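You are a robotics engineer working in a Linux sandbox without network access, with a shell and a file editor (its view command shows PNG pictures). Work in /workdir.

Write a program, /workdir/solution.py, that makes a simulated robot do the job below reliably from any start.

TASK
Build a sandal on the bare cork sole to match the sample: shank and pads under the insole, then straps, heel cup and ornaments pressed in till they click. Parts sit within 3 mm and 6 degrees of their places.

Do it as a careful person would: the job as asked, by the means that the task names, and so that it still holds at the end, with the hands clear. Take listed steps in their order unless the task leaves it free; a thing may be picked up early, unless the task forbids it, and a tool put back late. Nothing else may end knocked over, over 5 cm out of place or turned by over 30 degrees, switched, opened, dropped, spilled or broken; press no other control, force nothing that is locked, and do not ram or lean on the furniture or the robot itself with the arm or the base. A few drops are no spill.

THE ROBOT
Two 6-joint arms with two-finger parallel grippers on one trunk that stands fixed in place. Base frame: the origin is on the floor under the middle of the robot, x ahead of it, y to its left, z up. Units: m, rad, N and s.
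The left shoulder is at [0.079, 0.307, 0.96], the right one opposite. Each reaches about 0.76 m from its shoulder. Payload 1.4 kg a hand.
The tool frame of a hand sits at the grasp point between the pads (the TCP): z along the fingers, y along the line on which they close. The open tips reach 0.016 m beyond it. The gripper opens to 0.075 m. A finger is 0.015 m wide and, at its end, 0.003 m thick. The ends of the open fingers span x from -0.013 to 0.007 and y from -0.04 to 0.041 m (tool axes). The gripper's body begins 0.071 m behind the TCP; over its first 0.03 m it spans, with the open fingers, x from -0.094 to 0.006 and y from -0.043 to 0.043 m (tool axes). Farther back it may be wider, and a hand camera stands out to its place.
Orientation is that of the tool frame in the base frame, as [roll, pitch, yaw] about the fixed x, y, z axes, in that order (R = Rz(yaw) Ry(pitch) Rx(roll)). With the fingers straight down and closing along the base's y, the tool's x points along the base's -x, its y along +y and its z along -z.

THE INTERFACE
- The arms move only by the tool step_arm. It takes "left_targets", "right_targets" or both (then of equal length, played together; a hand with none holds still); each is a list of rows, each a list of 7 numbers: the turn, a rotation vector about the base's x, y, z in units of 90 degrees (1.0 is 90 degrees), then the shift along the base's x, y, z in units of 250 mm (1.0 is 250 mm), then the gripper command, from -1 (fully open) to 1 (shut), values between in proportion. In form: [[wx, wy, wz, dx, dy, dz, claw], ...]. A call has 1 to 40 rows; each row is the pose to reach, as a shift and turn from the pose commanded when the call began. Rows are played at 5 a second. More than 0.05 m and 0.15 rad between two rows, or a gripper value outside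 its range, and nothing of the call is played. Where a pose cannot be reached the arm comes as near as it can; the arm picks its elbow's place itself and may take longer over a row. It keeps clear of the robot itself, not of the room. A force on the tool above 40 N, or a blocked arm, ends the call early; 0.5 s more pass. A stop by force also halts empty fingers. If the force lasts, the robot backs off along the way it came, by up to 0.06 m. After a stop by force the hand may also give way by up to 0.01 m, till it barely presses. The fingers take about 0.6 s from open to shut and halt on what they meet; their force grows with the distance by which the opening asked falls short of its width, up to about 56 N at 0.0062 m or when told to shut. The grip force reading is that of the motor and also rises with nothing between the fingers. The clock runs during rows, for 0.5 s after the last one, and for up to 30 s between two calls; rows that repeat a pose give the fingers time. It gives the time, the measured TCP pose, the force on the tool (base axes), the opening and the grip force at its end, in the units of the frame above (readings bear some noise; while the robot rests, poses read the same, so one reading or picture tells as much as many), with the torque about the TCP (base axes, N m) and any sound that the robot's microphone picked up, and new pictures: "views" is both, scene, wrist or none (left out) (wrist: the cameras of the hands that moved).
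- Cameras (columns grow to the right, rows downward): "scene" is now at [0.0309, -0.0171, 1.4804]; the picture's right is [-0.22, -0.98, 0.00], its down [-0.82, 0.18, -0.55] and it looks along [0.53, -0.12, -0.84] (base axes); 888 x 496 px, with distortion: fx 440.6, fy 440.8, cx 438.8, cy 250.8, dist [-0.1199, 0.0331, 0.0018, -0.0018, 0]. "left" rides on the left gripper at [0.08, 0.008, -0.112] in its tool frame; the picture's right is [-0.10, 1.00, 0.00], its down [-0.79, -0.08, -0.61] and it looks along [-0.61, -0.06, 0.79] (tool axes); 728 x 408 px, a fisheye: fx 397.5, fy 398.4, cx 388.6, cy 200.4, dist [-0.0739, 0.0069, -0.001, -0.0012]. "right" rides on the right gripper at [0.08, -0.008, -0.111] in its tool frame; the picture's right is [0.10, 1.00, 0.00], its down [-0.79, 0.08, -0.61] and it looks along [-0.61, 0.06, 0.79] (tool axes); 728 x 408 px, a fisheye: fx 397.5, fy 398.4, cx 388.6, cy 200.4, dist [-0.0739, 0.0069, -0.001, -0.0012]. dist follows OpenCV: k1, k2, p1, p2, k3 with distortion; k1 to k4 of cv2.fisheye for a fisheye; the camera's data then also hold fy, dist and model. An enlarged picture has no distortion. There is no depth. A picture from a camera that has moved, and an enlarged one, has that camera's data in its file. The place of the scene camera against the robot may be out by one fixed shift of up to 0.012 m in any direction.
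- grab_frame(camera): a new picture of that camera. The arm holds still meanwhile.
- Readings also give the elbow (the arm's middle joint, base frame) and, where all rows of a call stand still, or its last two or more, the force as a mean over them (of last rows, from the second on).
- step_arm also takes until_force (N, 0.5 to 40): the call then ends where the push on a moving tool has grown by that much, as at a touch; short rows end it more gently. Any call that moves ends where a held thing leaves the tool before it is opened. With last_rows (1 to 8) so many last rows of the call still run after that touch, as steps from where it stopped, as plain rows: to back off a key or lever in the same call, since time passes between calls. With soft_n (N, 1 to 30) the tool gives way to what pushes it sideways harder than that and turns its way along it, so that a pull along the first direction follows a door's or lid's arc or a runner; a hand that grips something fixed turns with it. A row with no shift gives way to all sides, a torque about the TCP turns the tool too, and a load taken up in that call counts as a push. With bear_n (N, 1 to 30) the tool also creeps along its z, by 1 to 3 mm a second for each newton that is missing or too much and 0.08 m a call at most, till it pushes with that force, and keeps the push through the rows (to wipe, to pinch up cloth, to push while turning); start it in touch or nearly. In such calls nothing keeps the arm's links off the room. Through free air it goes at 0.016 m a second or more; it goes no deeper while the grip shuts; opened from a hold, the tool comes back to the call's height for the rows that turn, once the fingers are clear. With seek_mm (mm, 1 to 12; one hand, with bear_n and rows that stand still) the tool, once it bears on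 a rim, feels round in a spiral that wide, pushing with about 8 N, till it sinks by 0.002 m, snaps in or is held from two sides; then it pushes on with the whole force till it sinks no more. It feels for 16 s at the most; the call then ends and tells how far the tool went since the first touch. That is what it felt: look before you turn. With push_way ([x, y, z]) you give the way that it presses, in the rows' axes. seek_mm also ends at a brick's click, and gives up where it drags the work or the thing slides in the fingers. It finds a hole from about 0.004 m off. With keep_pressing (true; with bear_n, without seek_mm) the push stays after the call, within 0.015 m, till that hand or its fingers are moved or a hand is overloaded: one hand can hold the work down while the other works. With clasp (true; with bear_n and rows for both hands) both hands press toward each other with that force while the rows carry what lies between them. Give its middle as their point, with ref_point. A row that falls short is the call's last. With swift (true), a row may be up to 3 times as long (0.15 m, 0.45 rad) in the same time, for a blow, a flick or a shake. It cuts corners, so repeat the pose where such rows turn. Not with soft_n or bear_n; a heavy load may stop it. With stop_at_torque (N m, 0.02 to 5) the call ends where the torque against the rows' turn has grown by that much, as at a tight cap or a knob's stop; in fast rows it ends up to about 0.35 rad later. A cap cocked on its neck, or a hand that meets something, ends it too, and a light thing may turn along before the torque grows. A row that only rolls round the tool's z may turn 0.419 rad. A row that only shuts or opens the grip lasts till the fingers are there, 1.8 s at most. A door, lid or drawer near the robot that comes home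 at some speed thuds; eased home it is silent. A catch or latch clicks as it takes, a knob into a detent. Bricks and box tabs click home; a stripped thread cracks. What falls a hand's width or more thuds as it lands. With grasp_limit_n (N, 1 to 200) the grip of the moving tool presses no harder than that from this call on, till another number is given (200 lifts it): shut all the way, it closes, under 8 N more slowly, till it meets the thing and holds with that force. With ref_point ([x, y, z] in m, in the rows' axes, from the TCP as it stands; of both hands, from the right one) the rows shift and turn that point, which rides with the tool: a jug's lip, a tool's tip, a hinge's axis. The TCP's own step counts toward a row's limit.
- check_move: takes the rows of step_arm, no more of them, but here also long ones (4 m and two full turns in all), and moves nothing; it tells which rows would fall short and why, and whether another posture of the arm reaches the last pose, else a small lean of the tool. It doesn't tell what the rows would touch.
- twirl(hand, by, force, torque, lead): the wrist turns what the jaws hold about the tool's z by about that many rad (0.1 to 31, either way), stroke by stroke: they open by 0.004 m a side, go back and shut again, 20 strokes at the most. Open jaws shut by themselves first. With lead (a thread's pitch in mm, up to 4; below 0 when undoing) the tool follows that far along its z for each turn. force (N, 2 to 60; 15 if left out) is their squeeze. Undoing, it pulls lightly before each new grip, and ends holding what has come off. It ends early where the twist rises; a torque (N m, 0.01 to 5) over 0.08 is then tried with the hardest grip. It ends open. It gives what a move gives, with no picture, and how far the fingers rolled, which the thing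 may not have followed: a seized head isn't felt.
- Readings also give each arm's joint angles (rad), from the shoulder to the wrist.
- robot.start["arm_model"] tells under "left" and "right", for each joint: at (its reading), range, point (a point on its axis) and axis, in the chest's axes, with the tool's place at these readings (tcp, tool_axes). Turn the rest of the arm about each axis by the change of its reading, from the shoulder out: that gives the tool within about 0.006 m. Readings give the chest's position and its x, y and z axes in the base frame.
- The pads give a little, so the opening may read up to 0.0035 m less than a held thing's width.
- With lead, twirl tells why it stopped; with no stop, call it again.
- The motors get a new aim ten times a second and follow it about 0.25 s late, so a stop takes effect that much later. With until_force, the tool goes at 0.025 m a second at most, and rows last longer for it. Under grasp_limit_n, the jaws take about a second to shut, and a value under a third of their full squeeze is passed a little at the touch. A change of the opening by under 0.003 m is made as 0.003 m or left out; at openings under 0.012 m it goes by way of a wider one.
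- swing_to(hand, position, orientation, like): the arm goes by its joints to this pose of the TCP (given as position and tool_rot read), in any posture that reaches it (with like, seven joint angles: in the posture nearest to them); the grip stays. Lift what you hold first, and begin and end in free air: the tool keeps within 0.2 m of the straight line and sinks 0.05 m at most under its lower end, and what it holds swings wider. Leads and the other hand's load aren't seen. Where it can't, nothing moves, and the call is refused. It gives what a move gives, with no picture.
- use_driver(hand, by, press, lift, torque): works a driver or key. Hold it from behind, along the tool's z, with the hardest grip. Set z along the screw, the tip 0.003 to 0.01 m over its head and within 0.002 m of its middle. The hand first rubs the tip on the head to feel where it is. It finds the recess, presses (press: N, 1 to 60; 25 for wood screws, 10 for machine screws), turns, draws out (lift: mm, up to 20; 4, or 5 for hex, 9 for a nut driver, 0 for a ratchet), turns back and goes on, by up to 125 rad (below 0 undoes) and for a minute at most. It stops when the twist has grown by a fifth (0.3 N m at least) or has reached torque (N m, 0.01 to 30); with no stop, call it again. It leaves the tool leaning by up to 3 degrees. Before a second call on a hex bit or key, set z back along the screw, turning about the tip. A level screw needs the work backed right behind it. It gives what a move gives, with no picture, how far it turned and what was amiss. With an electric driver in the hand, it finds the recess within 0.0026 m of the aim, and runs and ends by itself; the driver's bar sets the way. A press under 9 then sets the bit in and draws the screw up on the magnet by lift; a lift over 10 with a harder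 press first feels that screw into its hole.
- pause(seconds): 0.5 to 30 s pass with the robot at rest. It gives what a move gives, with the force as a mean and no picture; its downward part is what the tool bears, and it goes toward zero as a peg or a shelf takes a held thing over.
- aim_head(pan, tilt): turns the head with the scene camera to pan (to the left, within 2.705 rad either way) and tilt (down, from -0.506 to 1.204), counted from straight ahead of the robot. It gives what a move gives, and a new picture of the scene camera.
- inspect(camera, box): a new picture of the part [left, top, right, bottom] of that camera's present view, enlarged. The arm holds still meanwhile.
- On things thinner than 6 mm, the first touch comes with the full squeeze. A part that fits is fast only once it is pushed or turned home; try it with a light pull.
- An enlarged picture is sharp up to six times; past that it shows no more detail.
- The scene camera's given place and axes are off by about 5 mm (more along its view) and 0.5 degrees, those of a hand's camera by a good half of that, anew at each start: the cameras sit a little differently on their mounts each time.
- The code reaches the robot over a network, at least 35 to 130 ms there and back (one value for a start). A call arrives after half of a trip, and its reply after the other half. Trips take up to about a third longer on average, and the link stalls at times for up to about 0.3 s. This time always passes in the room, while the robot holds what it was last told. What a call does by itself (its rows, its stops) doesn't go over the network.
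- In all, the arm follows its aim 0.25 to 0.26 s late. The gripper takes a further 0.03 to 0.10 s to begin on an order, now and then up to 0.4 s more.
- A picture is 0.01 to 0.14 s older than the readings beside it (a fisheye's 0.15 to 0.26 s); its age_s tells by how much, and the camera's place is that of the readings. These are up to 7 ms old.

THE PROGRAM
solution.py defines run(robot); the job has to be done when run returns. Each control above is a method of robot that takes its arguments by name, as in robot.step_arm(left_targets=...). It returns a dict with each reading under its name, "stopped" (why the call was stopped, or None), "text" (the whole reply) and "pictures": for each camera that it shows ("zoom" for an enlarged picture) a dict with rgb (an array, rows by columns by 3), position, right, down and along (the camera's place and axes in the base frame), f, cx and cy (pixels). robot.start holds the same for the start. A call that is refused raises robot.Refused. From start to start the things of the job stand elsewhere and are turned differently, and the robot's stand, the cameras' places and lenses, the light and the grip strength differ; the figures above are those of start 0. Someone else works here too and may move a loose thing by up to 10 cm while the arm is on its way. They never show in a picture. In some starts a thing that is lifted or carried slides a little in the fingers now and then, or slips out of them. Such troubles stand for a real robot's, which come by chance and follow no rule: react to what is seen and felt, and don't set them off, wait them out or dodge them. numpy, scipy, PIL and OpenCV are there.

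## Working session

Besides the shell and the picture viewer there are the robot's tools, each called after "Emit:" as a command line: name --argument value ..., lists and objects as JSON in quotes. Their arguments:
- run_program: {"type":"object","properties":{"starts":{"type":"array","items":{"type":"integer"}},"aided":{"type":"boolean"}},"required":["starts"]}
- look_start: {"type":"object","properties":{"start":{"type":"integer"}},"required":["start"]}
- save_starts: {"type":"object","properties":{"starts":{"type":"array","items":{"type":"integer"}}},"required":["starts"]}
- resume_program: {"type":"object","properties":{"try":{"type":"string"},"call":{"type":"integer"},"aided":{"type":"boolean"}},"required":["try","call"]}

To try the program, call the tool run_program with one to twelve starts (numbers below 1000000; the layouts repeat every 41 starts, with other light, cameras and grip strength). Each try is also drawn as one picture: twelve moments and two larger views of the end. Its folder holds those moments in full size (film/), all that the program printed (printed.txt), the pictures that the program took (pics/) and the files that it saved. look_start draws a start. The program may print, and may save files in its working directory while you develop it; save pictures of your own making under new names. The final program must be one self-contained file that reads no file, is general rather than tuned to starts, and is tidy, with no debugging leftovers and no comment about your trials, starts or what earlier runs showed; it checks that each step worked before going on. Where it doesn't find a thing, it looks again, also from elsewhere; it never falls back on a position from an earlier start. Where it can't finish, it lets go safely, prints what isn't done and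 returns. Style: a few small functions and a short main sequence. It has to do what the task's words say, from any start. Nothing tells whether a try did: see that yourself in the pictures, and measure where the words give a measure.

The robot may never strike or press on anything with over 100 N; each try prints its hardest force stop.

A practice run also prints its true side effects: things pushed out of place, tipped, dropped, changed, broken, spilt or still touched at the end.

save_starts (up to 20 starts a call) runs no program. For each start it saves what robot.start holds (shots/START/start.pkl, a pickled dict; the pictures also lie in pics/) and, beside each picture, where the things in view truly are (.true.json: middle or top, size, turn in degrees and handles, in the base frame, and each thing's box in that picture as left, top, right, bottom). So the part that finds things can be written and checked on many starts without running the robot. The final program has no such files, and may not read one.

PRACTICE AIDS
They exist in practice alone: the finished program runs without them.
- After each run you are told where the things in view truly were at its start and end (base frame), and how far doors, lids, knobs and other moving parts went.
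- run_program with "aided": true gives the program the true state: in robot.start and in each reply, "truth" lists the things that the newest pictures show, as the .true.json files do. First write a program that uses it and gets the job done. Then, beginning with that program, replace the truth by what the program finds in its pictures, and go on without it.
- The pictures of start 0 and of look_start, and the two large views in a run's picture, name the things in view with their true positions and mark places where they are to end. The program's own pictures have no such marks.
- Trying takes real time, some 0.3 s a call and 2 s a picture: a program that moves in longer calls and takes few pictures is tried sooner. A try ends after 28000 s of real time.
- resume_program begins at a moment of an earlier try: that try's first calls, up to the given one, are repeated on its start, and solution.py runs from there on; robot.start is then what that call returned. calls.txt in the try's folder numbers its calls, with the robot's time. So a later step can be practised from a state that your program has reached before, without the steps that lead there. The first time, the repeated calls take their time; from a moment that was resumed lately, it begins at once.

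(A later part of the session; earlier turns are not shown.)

```bash
cd /workdir && cat src/40_find.py src/50_arm.py
```

```text
# ---------------------------------------------------------------- finding things on the table

TABLE_Z, TABLE_SIZE = 0.74, np.array([0.42, 1.2])
TILTS = {"shank": (0,), "toe strap": (0, 90), "wide strap": (0, 90), "instep strap": (0, 90), "heel cup": (0, 90),
         "small stud": (0, 42, 90, 180), "large stud": (0, 30, 90, 180), "buckle": (0, 180)}
SUPPORTS = {"shank": ("block", 0.012), "insole": ("rest", 0.014), "buckle": ("stand", 0.018)}
ROUND = ("heel pad", "small stud", "large stud")
SEARCH_ORDER = (("sole",), ("sample",), ("insole", "buckle", "shank", "heel pad", "forefoot pad"), ("stand",), ("sign",),
                ("heel cup", *ARCHES), ("large stud", "small stud"))
REVERSIBLE = ("shank", "forefoot pad", "buckle", *ARCHES)


def lying(name, tilt, x=0.0, y=0.0, yaw=0.0, level=0.0):
    """Pose of a thing that rests, tilted by so many degrees, with its middle over (x, y)."""
    solid, R = SOLIDS[name], turn(0, np.radians(tilt))
    base = np.r_[(R @ solid.middle)[:2], (solid.points @ R[2]).min()]
    return pose(turn(2, yaw), [x, y, TABLE_Z + level]) @ pose(R, -base)


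def middle_of(name, T):
    return apply(T, SOLIDS[name].middle[None])[..., 0, :]


def settled(name, T):
    """The resting pose that is nearest to T."""
    x, y, z = middle_of(name, T)
    tilt = np.degrees(np.arccos(np.clip(T[2, 2], -1, 1)))
    tilt = min(TILTS.get(name, (0,)), key=lambda t: abs(t - tilt))
    yaw = np.arctan2(T[1, 0], T[0, 0]) if tilt % 180 == 0 else np.arctan2(T[0, 2], -T[1, 2])
    return min((lying(name, tilt, x, y, yaw, level) for level in levels_of(name)), key=lambda P: abs(middle_of(name, P)[2] - z))


def twins_of(name):
    """Turns that leave a part looking the same."""
    count = 24 if name in ROUND else 2 if name in REVERSIBLE else 1
    return pose(turn(2, np.arange(count) * 2 * np.pi / count))


def levels_of(name):
    return (SUPPORTS[name][1], 0.0) if name in SUPPORTS else (0.0,)


def yaws_of(name, tilt, step):
    if name in ROUND and tilt % 180 == 0:
        return np.zeros(1)
    return np.arange(0, np.pi if name in REVERSIBLE and tilt % 180 == 0 else 2 * np.pi, np.radians(step))


def top_view(shots, size=0.0006):
    """One picture, looking straight down, from several that were taken from the same place."""
    first = Picture(shots[0])
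    eye, R = first.T[:3, 3], np.array([[0, -1, 0], [-1, 0, 0], [0, 0, -1.0]])
    f, centre = (eye[2] - TABLE_Z) / size, (np.array([0.9, 0.92]) - eye[1::-1]) / size
    rgb = np.zeros((int(0.82 / size), int(1.7 / size), 3), np.uint8)
    back = np.linalg.inv([[f, 0, centre[0] - 0.5], [0, f, centre[1] - 0.5], [0, 0, 1]])
    for p in map(Picture, shots):
        warp = np.array([[p.f, 0, p.centre[0]], [0, p.f, p.centre[1]], [0, 0, 1]]) @ p.T[:3, :3].T @ R @ back
        cv2.warpPerspective(p.rgb, warp, rgb.shape[1::-1], rgb, cv2.INTER_LINEAR | cv2.WARP_INVERSE_MAP,
                            cv2.BORDER_TRANSPARENT)
    return Picture({"rgb": rgb, "f": f, "cx": centre[0], "cy": centre[1]}, pose(R, eye))


def ground(picture, pixels, height=TABLE_Z):
    """Where the rays of these pixels come down to that height."""
    rays = np.concatenate([(pixels - picture.centre) / picture.f, np.ones(pixels.shape[:-1] + (1,))], -1)
    rays = rays @ picture.T[:3, :3].T
    return picture.T[:3, 3] + rays * (height - picture.T[2, 3]) / np.minimum(rays[..., 2:], -1e-3)


def find_table(view):
    """Near right and far left corner of the table's top."""
    step = 0.004
    grid = np.stack(np.meshgrid(np.arange(0.1, 0.92, step), np.arange(-0.9, 1.0, step), [TABLE_Z], indexing="ij"), -1)[:, :, 0]
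    tones = view.read(view.pixels(grid), 1.5)
    central = (np.abs(grid[..., 0] - 0.48) < 0.1) & (np.abs(grid[..., 1]) < 0.4)
    off = np.linalg.norm((tones - np.median(tones[central], axis=0)) * [0.2, 1, 1], axis=-1)
    deep, wide = np.rint(TABLE_SIZE / step).astype(int)
    weights = np.repeat([-4, 0, 1, 4], [8, 3, deep - 8, 8])[:, None] * np.ones(wide)
    sums = cv2.matchTemplate(np.exp(-(off / 0.06) ** 2).astype(np.float32), weights.astype(np.float32), cv2.TM_CCORR)
    row, column = np.unravel_index(sums.argmax(), sums.shape)
    light = np.median(tones[:, column:column + wide, 0], axis=1)
    near_far = np.clip(row + 11 + deep + np.arange(-4, 12), 0, len(light) - 1)
    shadow = near_far[(light - ndimage.median_filter(light, 7))[near_far].argmin()]
    corner = np.array([grid[shadow, 0, 0] - step - TABLE_SIZE[0], grid[0, column, 1]])
    return np.array([corner, corner + TABLE_SIZE])


class Finder:
    """Finds resting things in one picture by their colours, and checks them by their edges."""

    def __init__(self, picture, table, lean=0.01):
        self.picture, self.others, self.spread = picture, [], [0.01, 0.01, lean / 5, lean, lean, 0.2]
        self.shrink = max(1, round(0.0012 * picture.f / (picture.T[2, 3] - TABLE_Z)))
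        tones = picture.tones(0.8)[::self.shrink, ::self.shrink]
        spots = ground(picture, np.indices(tones.shape[1::-1]).T * self.shrink)[..., :2]
        on_table = ((spots > table[0]) & (spots < table[1])).all(-1)
        self.open = ((spots > table[0]) & (spots < table[1] + [0.07, 0.02])).all(-1).astype(np.float32)
        self.tones = tones - np.median(tones[on_table], axis=0)
        self.on_table, self.matches = on_table, {}

    def match(self, material):
        """How much each pixel is like this material: 1 if alike, 0 if no more so than the table."""
        if material not in self.matches:
            weights = np.array([0.6 if material in (BLACK, CARD) else 0.25, 1, 1], np.float32)
            apart = np.linalg.norm(TONES[material] * weights)
            off = np.linalg.norm((self.tones - TONES[material]) * weights, axis=-1)
            self.matches[material] = np.clip(1.3 * (1 - off / apart), 0, 1)
        return self.matches[material] * self.open

    def pattern(self, solid, T, cells=26):
        """Pixels of a grid over the solid and the material that each shows."""
        pixels = self.picture.pixels(apply(T, solid.points))
        pitch = np.ptp(pixels, axis=0).prod() ** 0.5 / cells
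        grid = np.stack(np.meshgrid(*map(np.arange, pixels.min(0) - 3 * pitch, pixels.max(0) + 3 * pitch, [pitch] * 2)), -1)
        rays = (grid.reshape(-1, 2) - self.picture.centre) / self.picture.f
        face = solid.hit(inv(self.picture.T) @ T, rays)[1].reshape(grid.shape[:2])
        ring = ndimage.binary_dilation(face >= 0, iterations=3) & ~ndimage.binary_dilation(face >= 0)
        return grid[face >= 0] / self.shrink, solid.material[face[face >= 0]], grid[ring] / self.shrink

    def guesses(self, name, solid, spots=5):
        """Likely poses of a thing, by colour alone, each with its score."""
        centre = ground(self.picture, np.argwhere(self.on_table).mean(0)[::-1] * self.shrink)
        shares = np.bincount(self.pattern(solid, lying(name, 0, *centre[:2]))[1])
        radius = solid.radius * self.picture.f / (self.picture.T[2, 3] - TABLE_Z) / self.shrink
        maps = {m: cv2.GaussianBlur(self.match(m), (0, 0), radius / 25) for m in np.unique(solid.material)}
        own = np.max([maps[m] for m in np.flatnonzero(shares > 0.15 * shares.sum())], axis=0)
        heat = cv2.GaussianBlur(own * self.on_table, (0, 0), radius / 2.5)
        peaks = np.argwhere((heat == ndimage.maximum_filter(heat, int(radius) + 1)) & (heat > 0.03))
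        steps = np.linspace(-0.6, 0.6, 17) * radius
        shifts = np.stack(np.meshgrid(steps, steps), -1).reshape(-1, 1, 2)
        found = []
        for peak in sorted(peaks, key=lambda p: -heat[tuple(p)])[:spots]:
            for tilt in (0,) if name in CARRIERS else TILTS.get(name, (0,)):
                height = middle_of(name, lying(name, tilt, level=levels_of(name)[0]))[2]
                spot = ground(self.picture, peak[::-1] * self.shrink, height)
                for yaw in yaws_of(name, tilt, 12):
                    inside, materials, ring = self.pattern(solid, lying(name, tilt, *spot[:2], yaw, levels_of(name)[0]))
                    score = sum(sample(maps[m], inside[materials == m] + shifts).sum(1) for m in np.unique(materials))
                    score = (score - 0.7 * sample(own, ring + shifts).sum(1)) / len(inside)
                    x, y, _ = ground(self.picture, (peak[::-1] + shifts[score.argmax(), 0]) * self.shrink, height)
                    found.append((score.max(), tilt, x, y, yaw))
        return sorted(found, reverse=True)

    def check(self, solid, guess):
        return Fit([(self.picture, self.others)], solid, guess, self.spread, (12, 8, 5, 3), count=250)

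    def find(self, name, solid, last):
        """A score from 0 to 1 and the best pose for a thing, which may still be where it was last."""
        if last is not None and (fit := self.check(solid, last)).quality > 0.65:
            return fit.quality, fit.T
        best = (0.0, None)
        for score, tilt, x, y, yaw in self.guesses(name, solid)[:5]:
            fit = self.check(solid, lying(name, tilt, x, y, yaw, levels_of(name)[0]))
            best = max(best, (fit.quality * min(1, score / 0.5), fit.T), key=lambda b: b[0])
        return best

    def search(self, solids, last):
        """Poses of those things that the picture shows, the large and the plainest first."""
        poses = {}
        for group in SEARCH_ORDER:
            found = {name: self.find(name, solids[name], last.get(name)) for name in group if name in solids}
            while found and max(score for score, _ in found.values()) > 0.35:
                name = max(found, key=lambda n: found[n][0])
                poses[name] = found.pop(name)[1]
                self.explain(solids[name], poses[name])
                for other, (_, T) in found.items():
                    if T is not None and np.linalg.norm(middle_of(other, T) - middle_of(name, poses[name])) < 0.05:
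                        found[other] = self.find(other, solids[other], None)
        return poses

    def explain(self, solid, T):
        """Leaves the pixels of a thing that was found out of further searches."""
        self.others.append((solid, T))
        pixels = np.rint(self.picture.pixels(apply(T, solid.skin[0])) / self.shrink).astype(int)
        pixels = pixels[((pixels >= 0) & (pixels < self.open.shape[::-1])).all(1)]
        covered = np.zeros(self.open.shape, np.uint8)
        covered[pixels[:, 1], pixels[:, 0]] = 1
        self.open[cv2.dilate(covered, np.ones((4, 4), np.uint8)) > 0] = 0


# ---------------------------------------------------------------- the arms

UPPER_ARM, FOREARM, FOREARM_BEND, WRIST = 0.264, np.hypot(0.245, 0.06), np.arctan2(0.06, 0.245), 0.074
WRIST_TO_TCP = np.array([0.044, 0, 0.1663])
JOINT_LIMITS = np.array([[-1.7, -1.536, 0.035, -1.536, -1.536, -2.059], [1.7, 2.059, 3.054, 1.536, 1.536, 2.059]])
LAG = np.array([4, 12, 7, 9, 8, 6]) * 1e-3
STIFFNESS = np.array([80, 80, 80, 10, 10, 10.0])
TUCKED = np.array([0, -0.55, 2.0, 1.5, 0, 0])
OPEN = 75


class Arm:
    """Joints: base yaw, shoulder, elbow, wrist pitch, wrist yaw and roll."""

    def __init__(self, side):
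        self.side, self.outward = side, 1 if side == "left" else -1
        self.base = np.array([0.06, 0.3 * self.outward, 0.96])

    def chain(self, joints):
        """The tool's pose, and a point on each joint's axis, and those axes."""
        yaw, shoulder, elbow, pitch, swing, roll = np.moveaxis(joints, -1, 0)
        heading, slope = turn(2, yaw), shoulder + elbow - np.pi / 2
        rises = np.stack([0 * yaw, np.pi / 2 - shoulder, FOREARM_BEND - slope, -slope - pitch], -1)[..., None]
        links = (np.cos(rises) * heading[..., None, :, 0] + np.sin(rises) * UP) * [[0.02], [UPPER_ARM], [FOREARM], [WRIST]]
        points = self.base + np.concatenate([0 * links[..., :1, :], links, 0 * links[..., :1, :]], -2).cumsum(-2)
        pitched = heading @ turn(1, slope + pitch)
        R = pitched @ turn(2, swing) @ turn(0, roll) @ turn(1, np.pi / 2)
        axes = np.stack([heading[..., 2], *[heading[..., 1]] * 3, pitched[..., 2], R[..., 2]], -2)
        return pose(R, points[..., 5, :] + R @ WRIST_TO_TCP), points, axes

    def forward(self, joints):
        return self.chain(joints)[0]

    def jacobian(self, joints, point):
        _, points, axes = self.chain(joints)
        return np.c_[np.cross(axes, point - points), axes].T

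    def inverse(self, T):
        """Joints for a pose of the tool, and by how much they keep within their limits."""
        R = T[..., :3, :3]
        x, y, z = np.moveaxis(T[..., :3, 3] - R @ WRIST_TO_TCP - self.base, -1, 0)
        yaw = np.arctan2(y, x)
        M = turn(2, -yaw) @ R @ turn(1, -np.pi / 2)
        down = np.arctan2(-M[..., 2, 0], M[..., 0, 0])
        r, z = np.hypot(x, y) - 0.02 - WRIST * np.cos(down), z + WRIST * np.sin(down)
        d = np.hypot(r, z)
        shoulder = np.arctan2(r, z) - np.arccos(np.clip((UPPER_ARM ** 2 + d ** 2 - FOREARM ** 2) / (2 * UPPER_ARM * d), -1, 1))
        slope = FOREARM_BEND - np.arctan2(z - UPPER_ARM * np.cos(shoulder), r - UPPER_ARM * np.sin(shoulder))
        joints = np.stack([yaw, shoulder, slope - shoulder + np.pi / 2, down - slope,
                           np.arcsin(np.clip(M[..., 1, 0], -1, 1)), np.arctan2(-M[..., 1, 2], M[..., 1, 1])], -1)
        room = np.minimum(joints - JOINT_LIMITS[0], JOINT_LIMITS[1] - joints).min(-1)
        return joints, np.minimum(room, 8 * (UPPER_ARM + FOREARM - d))


class Rig:
    """The robot's controls, with the latest readings kept."""

    def __init__(self, robot):
        self.robot, self.readings = robot, dict(robot.start)

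    def __call__(self, control, **arguments):
        reply = getattr(self.robot, control)(**arguments)
        self.readings.update(reply)
        return reply


class Hand(Arm):
    """Moves one arm. Its joints truly stand at their readings plus offsets, which its camera finds."""

    def __init__(self, rig, side):
        super().__init__(side)
        self.rig, self.offsets, self.opening = rig, np.zeros(6), OPEN
        self.aim = self.joints
        self.mount = inv(self.read_pose) @ Picture(rig.readings["pictures"][side]).T

    def reading(self, name):
        return self.rig.readings[f"{self.side}_{name}"]

    @property
    def read_pose(self):
        return pose(Rotation.from_euler("xyz", self.reading("tool_rot")).as_matrix(), self.reading("position"))

    @property
    def joints(self):
        return self.inverse(self.read_pose)[0] + self.offsets

    @property
    def tool(self):
        return self.forward(self.joints)

    def synchronise(self):
        """Makes the commanded pose a known one."""
        T = self.read_pose
        self.rig("swing_to", hand=self.side, position=T[:3, 3].tolist(), orientation=list(self.reading("tool_rot")))
        self.aim = self.inverse(T)[0]

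    def play(self, path, **options):
        """Commands these joint positions, one a row; tells whether the call ran to its end."""
        for first in range(0, len(path), 20):
            aims = np.clip(np.array(path[first:first + 20]) - self.offsets, *JOINT_LIMITS)
            start, claw = self.forward(self.aim), 1 - 2 * self.opening / OPEN
            steps = [gap(T, start) for T in self.forward(aims)]
            rows = [np.r_[d[3:] / (np.pi / 2), d[:3] / 0.25, claw].tolist() for d in steps]
            if self.rig("step_arm", **{f"{self.side}_targets": rows}, **options)["stopped"]:
                self.aim = self.joints - self.offsets
                return False
            self.aim = aims[-1]
        return True

    def rows_to(self, corners, pace):
        """Joint positions along straight lines from the present aim through these, at most pace metres apart."""
        path = [self.aim + self.offsets]
        for corner in corners:
            line = np.linspace(path[-1], corner, 21)
            steps = np.array([gap(a, b) for a, b in itertools.pairwise(self.forward(line))])
            size = np.maximum(np.linalg.norm(steps[:, :3], axis=1), np.linalg.norm(steps[:, 3:], axis=1) * 0.32).max()
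            path += list(np.linspace(path[-1], corner, int(20 * size / pace) + 2)[1:])
        return path[1:]

    def go(self, *corners, pace=0.04):
        """Moves through these joint positions, aiming past the last by as much as the joints trail."""
        way = corners[-1] - (corners[-2] if len(corners) > 1 else self.joints)
        return self.play(self.rows_to([*corners[:-1], corners[-1] + LAG * np.clip(way / 0.003, -1, 1)], pace))
```

```bash
cd /workdir && cat src/60_plan.py; cat dev/tg.py; cat dev/m_finger.py
```

```text
# ---------------------------------------------------------------- planning

class Trouble(Exception):
    """A step did not go as planned."""


@functools.lru_cache(maxsize=80)
def hand_balls(opening):
    """Balls (x, y, z, radius) that stand for the gripper, in the tool frame."""
    depths = np.r_[16:-24:-4, -24:-63:-9.5]
    front, back, inner, outer = (np.interp(-depths, -np.array(FINGER_RINGS)[:, 0], v) for v in np.array(FINGER_RINGS).T[1:])
    edges = [(front, outer), (back, np.minimum(outer, inner + 3)), ((front + back) / 2, outer / 2 + 1)]
    balls = [np.c_[x, side * (opening / 2 + y), depths, (16 - depths) / 20] for x, y in edges for side in (-1, 1)]
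    balls.append([(x, y, -75, 12) for x in (-88, -44, 0) for y in np.linspace(-1, 1, 5) * max(40, opening / 2 + 25)])
    balls.append([(85, 0, -115, 26), (45, 0, -115, 24), (-44, 0, -115, 38), (-44, 0, -155, 38)])
    return np.concatenate(balls) * MM


class Room:
    """Distances to the things on the table that rise above some level, and to what surrounds the table."""
    CELL, LAYERS = 0.002, 80

    def __init__(self, table, things, level=TABLE_Z):
        self.table, self.corner = table, np.r_[table[0] - 0.04, TABLE_Z]
        heights = np.zeros(((TABLE_SIZE + 0.08) / self.CELL).astype(int))
        for solid, T in things:
            points = apply(T, solid.skin[0])
            points = points[points[:, 2] > level + 0.002] - self.corner
            cells = np.clip(np.rint(points[:, :2] / self.CELL).astype(int), 0, np.array(heights.shape) - 1)
            np.maximum.at(heights, tuple(cells.T), points[:, 2] / self.CELL)
        layers = [np.full(heights.shape, 0.06, np.float32)]
        for k in range(self.LAYERS):
            across = (cv2.distanceTransform((heights <= k).astype(np.uint8), cv2.DIST_L2, 3) - 0.5) * self.CELL
            layers.append(np.minimum(across, layers[-1] + 0.8 * self.CELL))
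        self.field = np.stack(layers[1:], -1)

    def distance(self, points):
        x, y, z = np.moveaxis(points, -1, 0)
        cells = np.clip(np.rint((points - self.corner) / self.CELL).astype(int), 0, np.array(self.field.shape) - 1)
        things = self.field[tuple(np.moveaxis(cells, -1, 0))] + np.maximum(z - TABLE_Z - self.LAYERS * self.CELL, 0)
        inside = np.minimum(y - self.table[0, 1], self.table[1, 1] - y)
        beside = np.minimum(np.max([inside + 0.06, z - 0.975, 0.13 - x], 0), np.max([inside + 0.12, z - 1.25, 0.23 - x], 0))
        return np.min([things, beside, self.table[1, 0] - x, np.maximum(x - 0.17, z - 0.91)], 0)

    def clearance(self, arm, joints, balls, floor=TABLE_Z):
        """Least distance of an arm from everything, and its least height over the floor."""
        T, points, axes = arm.chain(joints)
        links = np.stack([points[:, 2], points[:, 2:4].mean(1), points[:, 3], points[:, 4] + 0.04 * axes[:, 4],
                          points[:, 4] - 0.04 * axes[:, 4]], 1)
        centres = np.concatenate([apply(T, balls[:, :3]), links], 1).astype(np.float32)
        radii = np.r_[balls[:, 3], 0.055, 0.05, 0.05, 0.04, 0.04]
        return (self.distance(centres) - radii).min(1), (centres[..., 2] - radii).min(1) - floor


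class Grasp:
    """A way to hold a part: the tool's pose in the part's frame, and the width between the fingers (mm)."""

    def __init__(self, name, centre, axis, lean, flip, spare, floor=None, wall=False, cost=0.0, final=True):
        self.cost, self.final = cost, final
        tip = np.array([0.3, 0, 13]) * MM
        for _ in range(4 if wall else 1):
            y = unit(np.array(axis, float))
            z = Rotation.from_rotvec(y * np.radians(lean)).apply(unit(y * y[2] - UP))
            R = np.c_[np.cross(y, z) * flip, y * flip, z]
            self.T = pose(R, np.array(centre) * MM - R @ tip)
            if floor is not None:
                self.T[2, 3] += floor * MM - apply(self.T, fingers(0).points)[:, 2].min()
            held = self.between(name, 16 if wall else 60)
            if len(held) < 12:
                self.width = np.inf
                return
            if wall:
                normal = R @ np.linalg.svd(held - held.mean(0), full_matrices=False)[2][2]
                axis = normal * np.sign(normal @ y)
        low, high = held[:, 1].min(), held[:, 1].max()
        self.T = self.T @ shift(0, (low + high) / 2 * MM, 0)
        self.width = high - low if held[:, 2].min() > -50 and (high - low < 6 or not wall) else np.inf
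        self.opening = round(min(OPEN, self.width + 2 * spare))

    def between(self, name, reach):
        """Points of the part (mm, tool frame) that lie in the fingers' way."""
        x, y, z = points = apply(inv(self.T), SOLIDS[name].skin[0]).T / MM
        rings = np.array(FINGER_RINGS)
        back, outer = (np.interp(-z, -rings[:, 0], rings[:, k]) for k in (2, 4))
        return points.T[(z < 16) & (x < 6) & (x > back) & (np.abs(y) < reach / 2 + outer)]


@functools.cache
def grasps_of(name):
    X, Y, leans = (1, 0, 0), (0, 1, 0), range(-40, 41, 10)
    steep = [sign * lean for sign in (-1, 1) for lean in range(30, 61, 5)]
    if name in POCKETS:
        floor = {"shank": 2.5}.get(name, 4.5)
        ways = [((0, 0, 0), axis, lean, dict(spare=5, floor=floor, cost=cost)) for lean in leans
                for axis, cost in ([(Y, 0), (X, 1)] if name == "forefoot pad" else [(X, 0)])]
    elif name == "insole":
        ways = [((-2, -18, 0), (1, 0.03, 0), lean, dict(spare=6, floor=1)) for lean in leans]
    elif name == "buckle":
        ways = [((0, 0, 0), Y, lean, dict(spare=5, floor=3.5)) for lean in leans]
    elif name in CARRIERS:
        ways = [((0, 0, 0), X, lean, dict(spare=5, floor=6)) for lean in leans]
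        ways += [((0, 0, 8), X, lean, dict(spare=5, final=False, cost=0.5)) for lean in range(-180, 180, 15)]
    elif name in ARCHES:
        (line, normals), edge = arch_of(name), SLOTS[name][3] / 2 + 3
        ways = [((0, 0, line[:, 1].max() - 5), Y, lean, dict(spare=4)) for lean in leans]
        for z in (9, 14, 20, 28, 36):
            i = np.abs(line[:len(line) // 2, 1] - z).argmin()
            ways += [((line[i, 0], -np.sign(lean) * (edge - 7), z), (normals[i, 0], 0, normals[i, 1]), lean,
                      dict(spare=4, wall=True, final=False, cost=normals[i, 1] ** 2)) for lean in steep if z < 0.6 * line[:, 1].max()]
    else:
        ways = [((0, 30, 32), X, lean, dict(spare=5)) for lean in leans]
        ways += [((0, 37, z), X, lean, dict(spare=5, final=False)) for lean in steep for z in (18, 26) if lean < 0]
    grasps = [Grasp(name, *way[:3], flip, **way[3]) for way in ways for flip in (1, -1)]
    return [grasp for grasp in grasps if grasp.width < OPEN - 4]


def grasp_costs(arm, room, name, poses):
    """Cost of each grasp (rows) of a part at each of these poses (columns); infinite where it cannot be made."""
    floors = apply(poses, SOLIDS[name].points[::max(1, len(SOLIDS[name].points) // 150)])[..., 2].min(1)
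    costs = np.full((len(grasps_of(name)), len(poses)), np.inf)
    for row, grasp in zip(costs, grasps_of(name)):
        can = np.flatnonzero(poses[:, 2, :3] @ grasp.T[:3, 2] < -0.5)
        tools = poses[can] @ grasp.T
        joints, play = arm.inverse(tools)
        can, tools, joints, play = (v[play > 0.09] for v in (can, tools, joints, play))
        play = np.min([play, arm.inverse(tools @ shift(0, 0, -0.04))[1], arm.inverse(shift(0, 0, 0.03) @ tools)[1]], 0)
        can, tools, joints, play = (v[play > 0.07] for v in (can, tools, joints, play))
        if len(can):
            free, height = room.clearance(arm, joints, hand_balls(grasp.opening), floors[can])
            cost = grasp.cost + 4 * (1 + tools[:, 2, 2]) + 0.08 / play + 0.005 / np.maximum(free, 1e-4)
            row[can] = np.where((free > 0.002) & (height > 0.0005), cost + 0.001 / np.maximum(height, 1e-4), np.inf)
    return costs


def free_places(name, room):
    """Resting poses on free spots of the table, for a part to be put down and taken anew."""
    (x0, y0), (x1, y1) = room.table
    spots = np.array([(x, y, TABLE_Z) for x in np.arange(max(x0 + 0.06, 0.26), min(x1 - 0.07, 0.58), 0.01)
                      for y in np.arange(max(y0 + 0.12, -0.5), min(y1 - 0.12, 0.5), 0.01)])
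    free = room.distance(spots) - SOLIDS[name].radius
    merit, chosen = np.where(free > 0.008, np.minimum(free, 0.04), 0), []
    while merit.max() > 0 and len(chosen) < 36:
        chosen.append(spots[merit.argmax()])
        merit[np.linalg.norm(spots - chosen[-1], axis=1) < 0.055] = 0
    tilts = [tilt for tilt in TILTS.get(name, (0,)) if tilt < 180]
    return np.array([lying(name, tilt, x, y, yaw) for x, y, _ in chosen for tilt in tilts for yaw in yaws_of(name, tilt, 20)])


class Plan:
    """For every arm and grasp of a part: what the rest of its way to the seat costs, and where it goes next."""

    def __init__(self, arms, name, seat_pose, seat_room):
        self.arms, self.name, self.twins = arms, name, twins_of(name)
        seats = seat_pose @ self.twins
        costs = 2 * np.array([grasp_costs(arm, seat_room, name, seats) for arm in arms])
        costs[:, [not grasp.final for grasp in grasps_of(name)]] = np.inf
        self.ahead, self.goals, self.seated = costs.min(2), seats[costs.argmin(2)], np.isfinite(costs.min(2))

    def add_stops(self, room):
        places = free_places(self.name, room)
        if not len(places):
            return
        poses = (places[:, None] @ self.twins[::max(1, len(self.twins) // 12)]).reshape(-1, 4, 4)
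        costs = np.array([grasp_costs(arm, room, self.name, poses) for arm in self.arms])
        place = np.arange(len(poses)) * len(places) // len(poses)
        for _ in range(4):
            onward = (costs + self.ahead[..., None]).min((0, 1)).reshape(len(places), -1).min(1)
            total = costs + onward[place] + 6
            better = total.min(2) < self.ahead
            self.ahead[better], self.goals[better] = total.min(2)[better], poses[total.argmin(2)[better]]
            self.seated[better] = False

    def choose(self, T, room):
        """Cost, arm, grasp, the twin of T that it applies to, the next goal, and whether that is the seat."""
        poses = T @ self.twins
        tools = poses @ np.array([grasp.T for grasp in grasps_of(self.name)])[:, None]
        away = np.array([np.minimum(np.abs(arm.inverse(tools)[0] - arm.joints).max(-1), 0.6) for arm in self.arms])
        costs = np.array([grasp_costs(arm, room, self.name, poses) for arm in self.arms]) + self.ahead[..., None] + away
        a, g, k = np.unravel_index(costs.argmin(), costs.shape)
        return costs[a, g, k], self.arms[a], grasps_of(self.name)[g], poses[k], self.goals[a, g], self.seated[a, g]


def route(hand, goal, room, load=None):
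    """Corners of a short, clear way to these joint positions. A load (points in the tool frame) stays over the table."""
    def lifts(joints):
        raised = [hand.inverse(shift(0, 0, h) @ hand.forward(joints)) for h in (0.03, 0.06, 0.1, 0.15)]
        return [joints] + [u for u, play in raised if play > 0.06]

    def drawn_in(joints, part):
        return joints + part * (TUCKED - joints) * [0, 1, 1, 1, 1, 0]

    start, best = hand.joints, (np.inf, None)
    balls = hand_balls(round(hand.reading("width") / MM))
    balls = balls if load is None else np.r_[balls, np.c_[load, np.zeros(len(load))]]
    for a, b, part in itertools.product(lifts(start), lifts(goal), (0, 0.25, 0.55, 1)):
        corners = np.array([start, a, drawn_in(a, part), drawn_in(b, part), b, goal])
        run = np.r_[0, np.cumsum(np.abs(np.diff(corners, axis=0)) @ [0.4, 0.4, 0.3, 0.2, 0.2, 0.08])]
        if run[-1] < best[0]:
            at = np.linspace(0, run[-1], int(run[-1] / 0.015) + 2)
            path = np.stack([np.interp(at, run, joint) for joint in corners.T], 1)
            free = np.min(room.clearance(hand, path, balls), 0)
            cost = run[-1] + (np.maximum(0.025 - free, 0) ** 2).sum() * 1500 + 10 * (free < min(0.002, free[0], free[-1])).sum()
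            if load is not None:
                under = hand.forward(path)[:, :2, 3]
                cost += 2 * np.maximum(room.table[0] + 0.04 - under, 0).sum()
            best = min(best, (cost, [c for c, step in zip(corners[1:], np.diff(run)) if step > 1e-6] or [goal]), key=lambda b: b[0])
    if best[0] > 20:
        raise Trouble("there is no clear way")
    return best[1]


def viewpoints(hand, room, point, near, far, floor):
    """Joint positions at which the hand's camera has this point in view, above the fingers."""
    middle, spread = np.array([0, 0.4, 1.5, 0.7, 0, 0]), np.array([1.4, 0.8, 1.0, 0.75, 0.6, 1.8])
    joints = middle + spread * np.random.default_rng(0).uniform(-1, 1, (120000, 6))
    local = apply(inv(hand.forward(joints) @ hand.mount), np.array([point]))[:, 0]
    distance = np.linalg.norm(local, axis=1)
    joints = joints[(unit(local) @ unit(np.array([0, -0.25, 1])) > 0.99) & (distance > near) & (distance < far)]
    free, height = room.clearance(hand, joints, hand_balls(OPEN), floor)
    return joints[(free > 0.04) & (height > 0) & (hand.forward(joints)[:, 2, 2] < -0.6)]
from tf import *
for r in range(10):
    d,T,tr=pickle.load(open(f'/workdir/v/top_{r}.pkl','rb')); print(r,find_table(Picture(d,T)).ravel(),tr.get('sample sign',{}).get('centre'))
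for n in SEATS:
    t=time.time(); G=grasps_of(n); print(n,len(G),round(time.time()-t,2),'final',sum(g.final for g in G))
    print('   ',[(round(g.width,1),int(np.degrees(np.arccos(-g.T[2,2]))),int(np.degrees(np.arcsin(abs(g.T[2,1])))),int((g.T@[0,0,.013,1])[2]*1e3)) for g in G[:: 1 if n in ARCHES else 4] if not g.final or n not in ARCHES][:40])
from ba import *
# rings: z, xhi, xlo, yin, yout_hi
R0=np.array([(16,4.5,-4.5,0,1.8),(14.5,6,-6,0,2),(2,6,-11,0,4),(-10,6,-23,.3,7),(-25,6,-41,1.2,15),(-45,6,-63,2.2,25),(-55,6,-75,2.7,28)],float)
def faces(x,w):
    R=R0+x.reshape(R0.shape); F=[]
    for s in(1,-1): F+=loft([[(a,s*(w/2+i),z),(a,s*(w/2+o),z),(b,s*(w/2+min(o,i+3)),z),(b,s*(w/2+i),z)] for z,a,b,i,o in R],FINGER)
    return F
BAR=Solid(prism(oblong(14,90,8,0),-75,-56,BLACK))
def views_of(run):
    L=load(run); out=[]
    for e in L:
        if e['tag'] and e['tag'][0]=='own':
            h=e['tag'][1]; p=Picture(e['pictures']['zoom']); p.T=inv(toolT(e,h))@p.T; out.append(dict(p=p,w=e[h+'_width']*1000,h=h,run=run))
    return out
if __name__=='__main__':
    V=sum([views_of(f'011_start{s}') for s in range(10)],[])
    print([round(v['w'],1) for v in V])
    x=np.zeros(R0.size); sp=np.array([.003]*3+[.01]*3)
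    groups=[V[i:i+2] for i in range(0,len(V),2)]; Ts=[np.eye(4) for g in groups]; n=len(x)
    sig=np.tile([1,1.5,3,.5,2.],(len(R0),1)); sig[0,0]=.2; sig[:2,3]=.1; sig[1,1]=.3; sig=sig.ravel()
    for reach in(30,24,16,12,8,8,6,4,4,3,3):
        rows=[]
        cache={}
        for k,g in enumerate(groups):
            for v in g:
                w=round(v['w'],1)
                if w not in cache:
                    f=faces(x,w); S=Solid(f); E0=raw_ends(f)[S.first]; cache[w]=S,np.stack([(raw_ends(faces(x+np.eye(n)[i]*1e-4,w))[S.first]-E0)/1e-4 for i in range(n)],-1)
                S,dE=cache[w]; o=Outline(v['p'],S,Ts[k],(),600); J=slopes(v['p'],o,Ts[k]); off,pw=o.measure(v['p'],reach)
                dP=dE[o.edge,0]*(1-o.part[:,None,None])+dE[o.edge,1]*o.part[:,None,None]
                rows.append((k,J,np.einsum('nk,nkp->np',J[:,:3],dP),off,np.clip(pw/.6,0,1)**2*np.where(o.plain,0.0 if reach>6 else .2,1)*(o.pixels[:,1]<500)*min(1,o.spacing/8)))
        m=len(groups); d=np.zeros(n+6*m)
        for scale in reach*np.geomspace(.6,.2,6):
            H=np.zeros((n+6*m,)*2); gg=np.zeros(n+6*m); H[:n,:n]=np.diag(1/sig**2); gg[:n]=-x/sig**2; res=[]
            for k,J,Jx,off,tr in rows:
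                idx=np.r_[np.arange(n),n+6*k+np.arange(6)]; A=np.c_[Jx,J]; r=off-A@d[idx]; w=tr/(1+(r/scale)**2)**2/(.7*scale)**2
                H[np.ix_(idx,idx)]+=A.T@(w[:,None]*A); gg[idx]+=A.T@(w*off); res.append((np.average(np.abs(r)<1,weights=tr+1e-9),np.sqrt(np.average(r**2,weights=w+1e-12))))
            for k in range(m):
                i=n+6*k+np.arange(6); H[i,i]+=1/sp**2; gg[i]+=gap(np.eye(4),Ts[k])/sp**2
            d=np.linalg.solve(H,gg)
        x+=d[:n]; Ts=[nudged(T,d[n+6*k:n+6*k+6]) for k,T in enumerate(Ts)]; print(reach,np.mean(res,0))
    print((R0+x.reshape(R0.shape)).round(2)); print(np.sqrt(np.diag(np.linalg.inv(H))[:n]).reshape(R0.shape))
    D=np.array([gap(T,np.eye(4)) for T in Ts])*[1e3,1e3,1e3,57,57,57]; print(D,D.mean(0),D.std(0))
    mont([draw(v['p'],Solid(faces(x,v['w'])),Ts[i//2],crop=False,count=600) for i,v in enumerate(V[:4])],'/workdir/v/m.png',2,1.1)
```

```bash
cd /workdir && cat dev/ba.py dev/tf.py dev/logrig.py dev/kin2.py solution.py build.py mont.py; ls runs/012_start1 runs/012_start1/pics | head -30
```

```text
import sys,pickle,json; sys.path[:0]=['/workdir','/workdir/dev']
from sol import *
from mont import mont
np.set_printoptions(precision=3,suppress=True,linewidth=200)
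def load(run): return pickle.load(open(f'/workdir/runs/{run}/log.pkl','rb'))
def toolT(e,h): return pose(Rotation.from_euler('xyz',e[h+'_tool_rot']).as_matrix(),e[h+'_position'])
def raw_ends(faces): return np.concatenate([np.stack([l,np.roll(l,-1,0)],1) for _,ls in faces for l in ls])*MM
def draw(p,solid,T,others=(),scale=1,crop=True,pad=25,count=900,gamma=0.7):
    o=Outline(p,solid,T,others,count); im=(255*(p.rgb/255.)**gamma).astype(np.uint8); px=o.pixels
    off,pw=o.measure(p,3) if len(px) else ([],[])
    if crop and len(px):
        lo=np.maximum(px.min(0)-pad,0).astype(int); hi=np.minimum(px.max(0)+pad,p.size).astype(int); im=im[lo[1]:hi[1],lo[0]:hi[0]]; px=px-lo
    if scale>20: scale=scale/max(im.shape)
    im=cv2.resize(im,None,fx=scale,fy=scale,interpolation=cv2.INTER_CUBIC)
    for x,a,b in zip((px+0.5)*scale-0.5,off,pw):
        cv2.circle(im,tuple((x*16).astype(int)),12,(0,255,0) if abs(a)<1 and b>0.3 else (255,0,255),-1,cv2.LINE_AA,4)
    return im
def coarse(p,solid,T,reach=60,others=()):
    o=Outline(p,solid,T,others,200,margin=-40); d,s=slide(p,o,reach)
    c=apply(T,solid.middle[None])[0]; z=apply(inv(p.T),c[None])[0,2]
    # turn about the camera
    v=c-p.T[:3,3]; v2=v+p.T[:3,:2]@d*z/p.f; R=Rotation.align_vectors([v2],[v])[0].as_matrix()
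    return pose(R,p.T[:3,3]-R@p.T[:3,3])@T,s
def bundle(build,x0,sig,views,reaches=(8,6,4,3,3),count=1500,extra=None,x=None,plainw=0.3):
    """views: list of dict(p,T,guess,spread,others)"""
    x0=np.array(x0,float); x=x0.copy() if x is None else np.array(x,float); sig=np.array(sig,float); n=len(x)
    for reach in reaches:
        faces=build(x); S=Solid(faces); E0=raw_ends(faces)[S.first]
        dE=np.stack([(raw_ends(build(x+np.eye(n)[i]*1e-4))[S.first]-E0)/1e-4 for i in range(n)],-1)
        rows=[]
        for v in views:
            o=Outline(v['p'],S,v['T'],v.get('others',()),count); J=slopes(v['p'],o,v['T']); off,pw=o.measure(v['p'],reach)
            dP=dE[o.edge,0]*(1-o.part[:,None,None])+dE[o.edge,1]*o.part[:,None,None]
            Jx=np.einsum('nk,nkp->np',J[:,:3]@v['T'][:3,:3],dP)
            rows.append((J,Jx,off,np.clip(pw/0.6,0,1)**2*np.where(o.plain,plainw,1)*min(1,o.spacing/8)))
        m=len(views); d=np.zeros(n+6*m)
        for scale in reach*np.geomspace(0.6,0.2,6):
            H=np.zeros((n+6*m,)*2); g=np.zeros(n+6*m); H[:n,:n]=np.diag(1/sig**2); g[:n]=(x0-x)/sig**2
            if extra is not None:
                r0=extra(x); A=np.stack([(extra(x+np.eye(n)[i]*1e-4)-r0)/1e-4 for i in range(n)],-1); H[:n,:n]+=A.T@A; g[:n]-=A.T@r0
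            res=[]
            for k,(J,Jx,off,tr) in enumerate(rows):
                idx=np.r_[np.arange(n),n+6*k+np.arange(6)]; A=np.c_[Jx,J]; r=off-A@d[idx]; w=tr/(1+(r/scale)**2)**2/(0.7*scale)**2
                H[np.ix_(idx,idx)]+=A.T@(w[:,None]*A); g[idx]+=A.T@(w*off); P=1/np.square(views[k]['spread'])
                H[idx[n:],idx[n:]]+=P; g[idx[n:]]+=P*gap(views[k]['guess'],views[k]['T']); res.append((np.average(np.abs(r)<1,weights=tr+1e-9),np.sqrt(np.average(r**2,weights=w+1e-12))))
            d=np.linalg.solve(H,g)
        x+=d[:n]
        for k,v in enumerate(views): v['T']=nudged(v['T'],d[n+6*k:n+6*k+6])
        print('reach',reach,'inl/rms',np.mean(res,0),'dx',np.abs(d[:n]).max().round(3),flush=True)
    print(np.array(res)[:,0].round(2))
    return x,np.sqrt(np.diag(np.linalg.inv(H))[:n])
from ba import *
import time
TRUE={'sole':'cork sole','shank':'shoe shank','insole':'leather insole','small stud':'small dome stud','large stud':'large dome stud','buckle':'sandal buckle','stand':'ornament stand','block':'shank block','sample':'finished sandal'}
def truth_of(L):
    d={}
    for e in L:
        for t in e.get('truth',[]): d[t['name']]=t
    return d
if __name__=='__main__':
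  ims=[]
  for r in sys.argv[1:]:
    d,T,tr=pickle.load(open(f'/workdir/v/top_{r}.pkl','rb')); v=Picture(d,T)
    t=time.time(); tab=find_table(v); F=Finder(v,tab); im=v.rgb.copy(); sc={}
    f0=F.find
    def find(n,*a):
        x=f0(n,*a); sc[n]=x[0]; return x
    F.find=find
    P=F.search(SOLIDS,{}); out=[]; off=middle_of('sole',P['sole'])-tr['cork sole']['centre'] if 'sole' in P else 0
    for n in sum(SEARCH_ORDER,()):
        k=[x for kk,x in tr.items() if kk.startswith(TRUE.get(n,n)) or (n=='sign' and 'sign' in kk)]
        e=np.linalg.norm((middle_of(n,P[n])-k[0]['centre']-off)[:2])*1e3 if k and n in P else -1
        out.append(f"{n[:8]} {sc[n]:.2f}/{e:.0f}{'' if n in P and e<8 else ' !!'}")
        if n in P:
            for x in Outline(v,SOLIDS[n],P[n],(),400).pixels: cv2.circle(im,tuple(x.astype(int)),1,(0,255,0),-1)
    print(r,tab.ravel(),round(time.time()-t),'s',' | '.join(out))
    a=v.pixels(np.c_[tab,[.74,.74]]).astype(int); cv2.rectangle(im,tuple(a[0]),tuple(a[1]),(255,0,0),2)
    ims.append(im[100:1300])
  mont(ims,'/workdir/v/m.png',2,0.33)
import sys,time,pickle; sys.path[:0]=['/workdir','/workdir/dev']
import numpy as np
np.set_printoptions(precision=2,suppress=True,linewidth=200)
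class Logged:
    """wraps robot; keeps every call"""
    def __init__(s,robot):
        s._r=robot; s.start=robot.start; s.Refused=robot.Refused; s.log=[dict(robot.start,n=0,call='start',args={})]; s.notes=[]
    def __getattr__(s,name):
        def f(**k):
            t=time.time(); r=getattr(s._r,name)(**k)
            e={kk:v for kk,v in r.items() if kk!='arm_model'}; e.update(call=name,args=k,n=len(s.log),wall=time.time()-t); s.log.append(e); return r
        return f
    def save(s): pickle.dump(s.log,open('log.pkl','wb'))
from ba import *
from arm0 import Arm
from scipy.optimize import least_squares
x,vs=pickle.load(open('sole3.pkl','rb')); LL=load('009_start1'); L={e['n']:e for e in LL}
A={h:Arm(None,h) for h in('left','right')}
D=[]
for n,T in vs:
    e=L[n]; h=e['args']['camera']; p=Picture(e['pictures']['zoom']); Tt=toolT(e,h); u=A[h].ik(Tt)[0]
    D.append((h,u,inv(p.T)@T,inv(Tt)@p.T))
M0={h:pose(Rotation.from_matrix([d[3][:3,:3] for d in D if d[0]==h]).mean().as_matrix(),np.mean([d[3][:3,3] for d in D if d[0]==h],0)) for h in A}
def grav(a,u):
    T,J,pts=a.fk(u,True); ax=J[3:].T
    ms=[(1.4,(pts[1]+pts[2])/2,1),(1.0,(pts[2]+pts[3])/2,2),(0.45,(pts[3]+pts[4])/2,3),(0.4,pts[4]+T[:3,2]*0.02,4),(0.6,T[:3,3]+T[:3,:3]@[-0.03,0,-0.085],5)]
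    return np.array([sum(m*np.cross(c-pts[i],[0,0,-9.81])@ax[i] for m,c,k in ms if k>=i) for i in range(6)])
G=[grav(A[d[0]],d[1]) for d in D]; print(np.array(G).round(2))
def res(x,mode,raw=False):
    S=pose(turn(2,np.pi+x[2]),[0.469+x[0],-0.041+x[1],0.74]); r=[]
    for (h,u,C,_),g in zip(D,G):
        k=h=='right'; o=x[3+6*k:9+6*k]; M=nudged(M0[h],x[15+6*k:21+6*k]); du=o.copy()
        if mode>0: du=du+x[27:33]*g
        if mode>1: du=du+x[33:39]*np.tanh(g/0.05)
        if mode>2: du=du+x[39+6*k:45+6*k]*(u-[0,.3,1.5,.8,0,0])
        e=gap(A[h].fk(u+du)@M@C,S); r.append(e)
    r=np.array(r)
    if raw: return r
    return np.r_[(r/[.0005,.0005,.0007,.004,.004,.002]).ravel(),x[:3]/[.0005,.0005,.005],x[3:15]/.05,x[15:27]/np.tile([.003]*3+[.005]*3,2),x[27:33]/.02,x[33:39]/.02,x[39:]/.02]
for mode in range(4):
    s=least_squares(res,np.zeros(51),args=(mode,)); r=res(s.x,mode,True)*[1e3,1e3,1e3,57.3,57.3,57.3]
    print('mode',mode,'rms',r.std(0),'\n off deg',np.degrees(s.x[3:15]),'\n mount',s.x[15:27]*np.tile([1e3]*3+[57.3]*3,2),'\n sag deg/Nm',np.degrees(s.x[27:33]),'backl',np.degrees(s.x[33:39]),'scale',s.x[39:], s.x[:3])
print(np.c_[[d[1] for d in D],r].round(2))
print('raw',(res(np.zeros(51),0,True)*[1e3,1e3,1e3,57.3,57.3,57.3]).round(1))
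import sys; sys.path[:0]=['/workdir','/workdir/dev']
from sol import *
from logrig import *
DOWN=np.diag([-1.,1,-1])
def run(robot):
    R=Logged(robot)
    try:
        rig=Rig(R); H=[Hand(rig,s) for s in('left','right')]
        for h in H:
            h.synchronise(); u=TUCKED.copy(); u[0]=h.joints[0]; v=TUCKED.copy(); v[0]=h.outward*1.1
            print(h.forward(u)[:3,3],h.go(u,v),(h.joints-v)*1e3)
        rig('aim_head',pan=0,tilt=1.0)
        h=H[1]; u=TUCKED.copy(); h.opening=0
        for T in (pose(DOWN,[0.40,-0.36,0.77]),pose(turn(1,-.5)@DOWN,[0.40,-0.34,0.77])):
            h.go(h.inverse(shift(0,0,.1)@T)[0],h.inverse(T)[0]); print('arrive',gap(h.tool,T)*1e3)
            for k in range(12):
                h.go(h.inverse(shift(0,0,-.002*k)@T)[0]); print('down',k,gap(h.tool,T)*1e3,(h.aim-h.joints)*1e3,h.reading('ft_force'))
            T0=h.tool; u0=h.joints; J=h.jacobian(u0,T0[:3,3])
            for f in (3,6,10,15,20,25,30,20,10,0):
                ok=h.play(h.rows_to([u0+J[2]*-f/STIFFNESS],0.01)); print('push',f,ok,gap(h.tool,T0)*1e3,(h.aim-h.joints)*1e3,h.reading('ft_force'),h.reading('moment'),'cmd z',round(h.forward(h.aim)[2,3],3))
                if not ok: print(rig.readings['text'][-600:]); break
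            h.go(h.inverse(shift(0,0,.03)@T)[0]); h.synchronise()
    finally: R.save()
import glob,sys
fs=sorted(glob.glob('/workdir/src/*.py'))
s=''.join(open(f).read() for f in fs)
open('/workdir/sol.py','w').write(s)
if len(sys.argv)>1: open('/workdir/solution.py','w').write(s)
import sys, numpy as np
from PIL import Image, ImageDraw
def mont(files,out,cols=2,scale=1.0,labels=None):
    ims=[Image.open(f).convert('RGB') if isinstance(f,str) else Image.fromarray(f) for f in files]
    ims=[i.resize((int(i.width*scale),int(i.height*scale)),Image.LANCZOS) for i in ims]
    w=max(i.width for i in ims);h=max(i.height for i in ims)
    rows=(len(ims)+cols-1)//cols
    M=Image.new('RGB',(w*cols,h*rows))
    d=ImageDraw.Draw(M)
    for k,i in enumerate(ims):
        M.paste(i,((k%cols)*w,(k//cols)*h))
        lab=labels[k] if labels else (files[k][-40:] if isinstance(files[k],str) else str(k))
        d.text(((k%cols)*w+3,(k//cols)*h+3),lab,fill=(255,255,0))
    M.save(out)
if __name__=='__main__':
    mont(sys.argv[4:],sys.argv[1],int(sys.argv[2]),float(sys.argv[3]))
runs/012_start1:
calls.txt
film
film.png
log.pkl
pics
printed.txt
solution.py

runs/012_start1/pics:
000_left.json
000_left.png
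000_right.json
000_right.png
000_scene.json
000_scene.png
006_scene.json
006_scene.png
```

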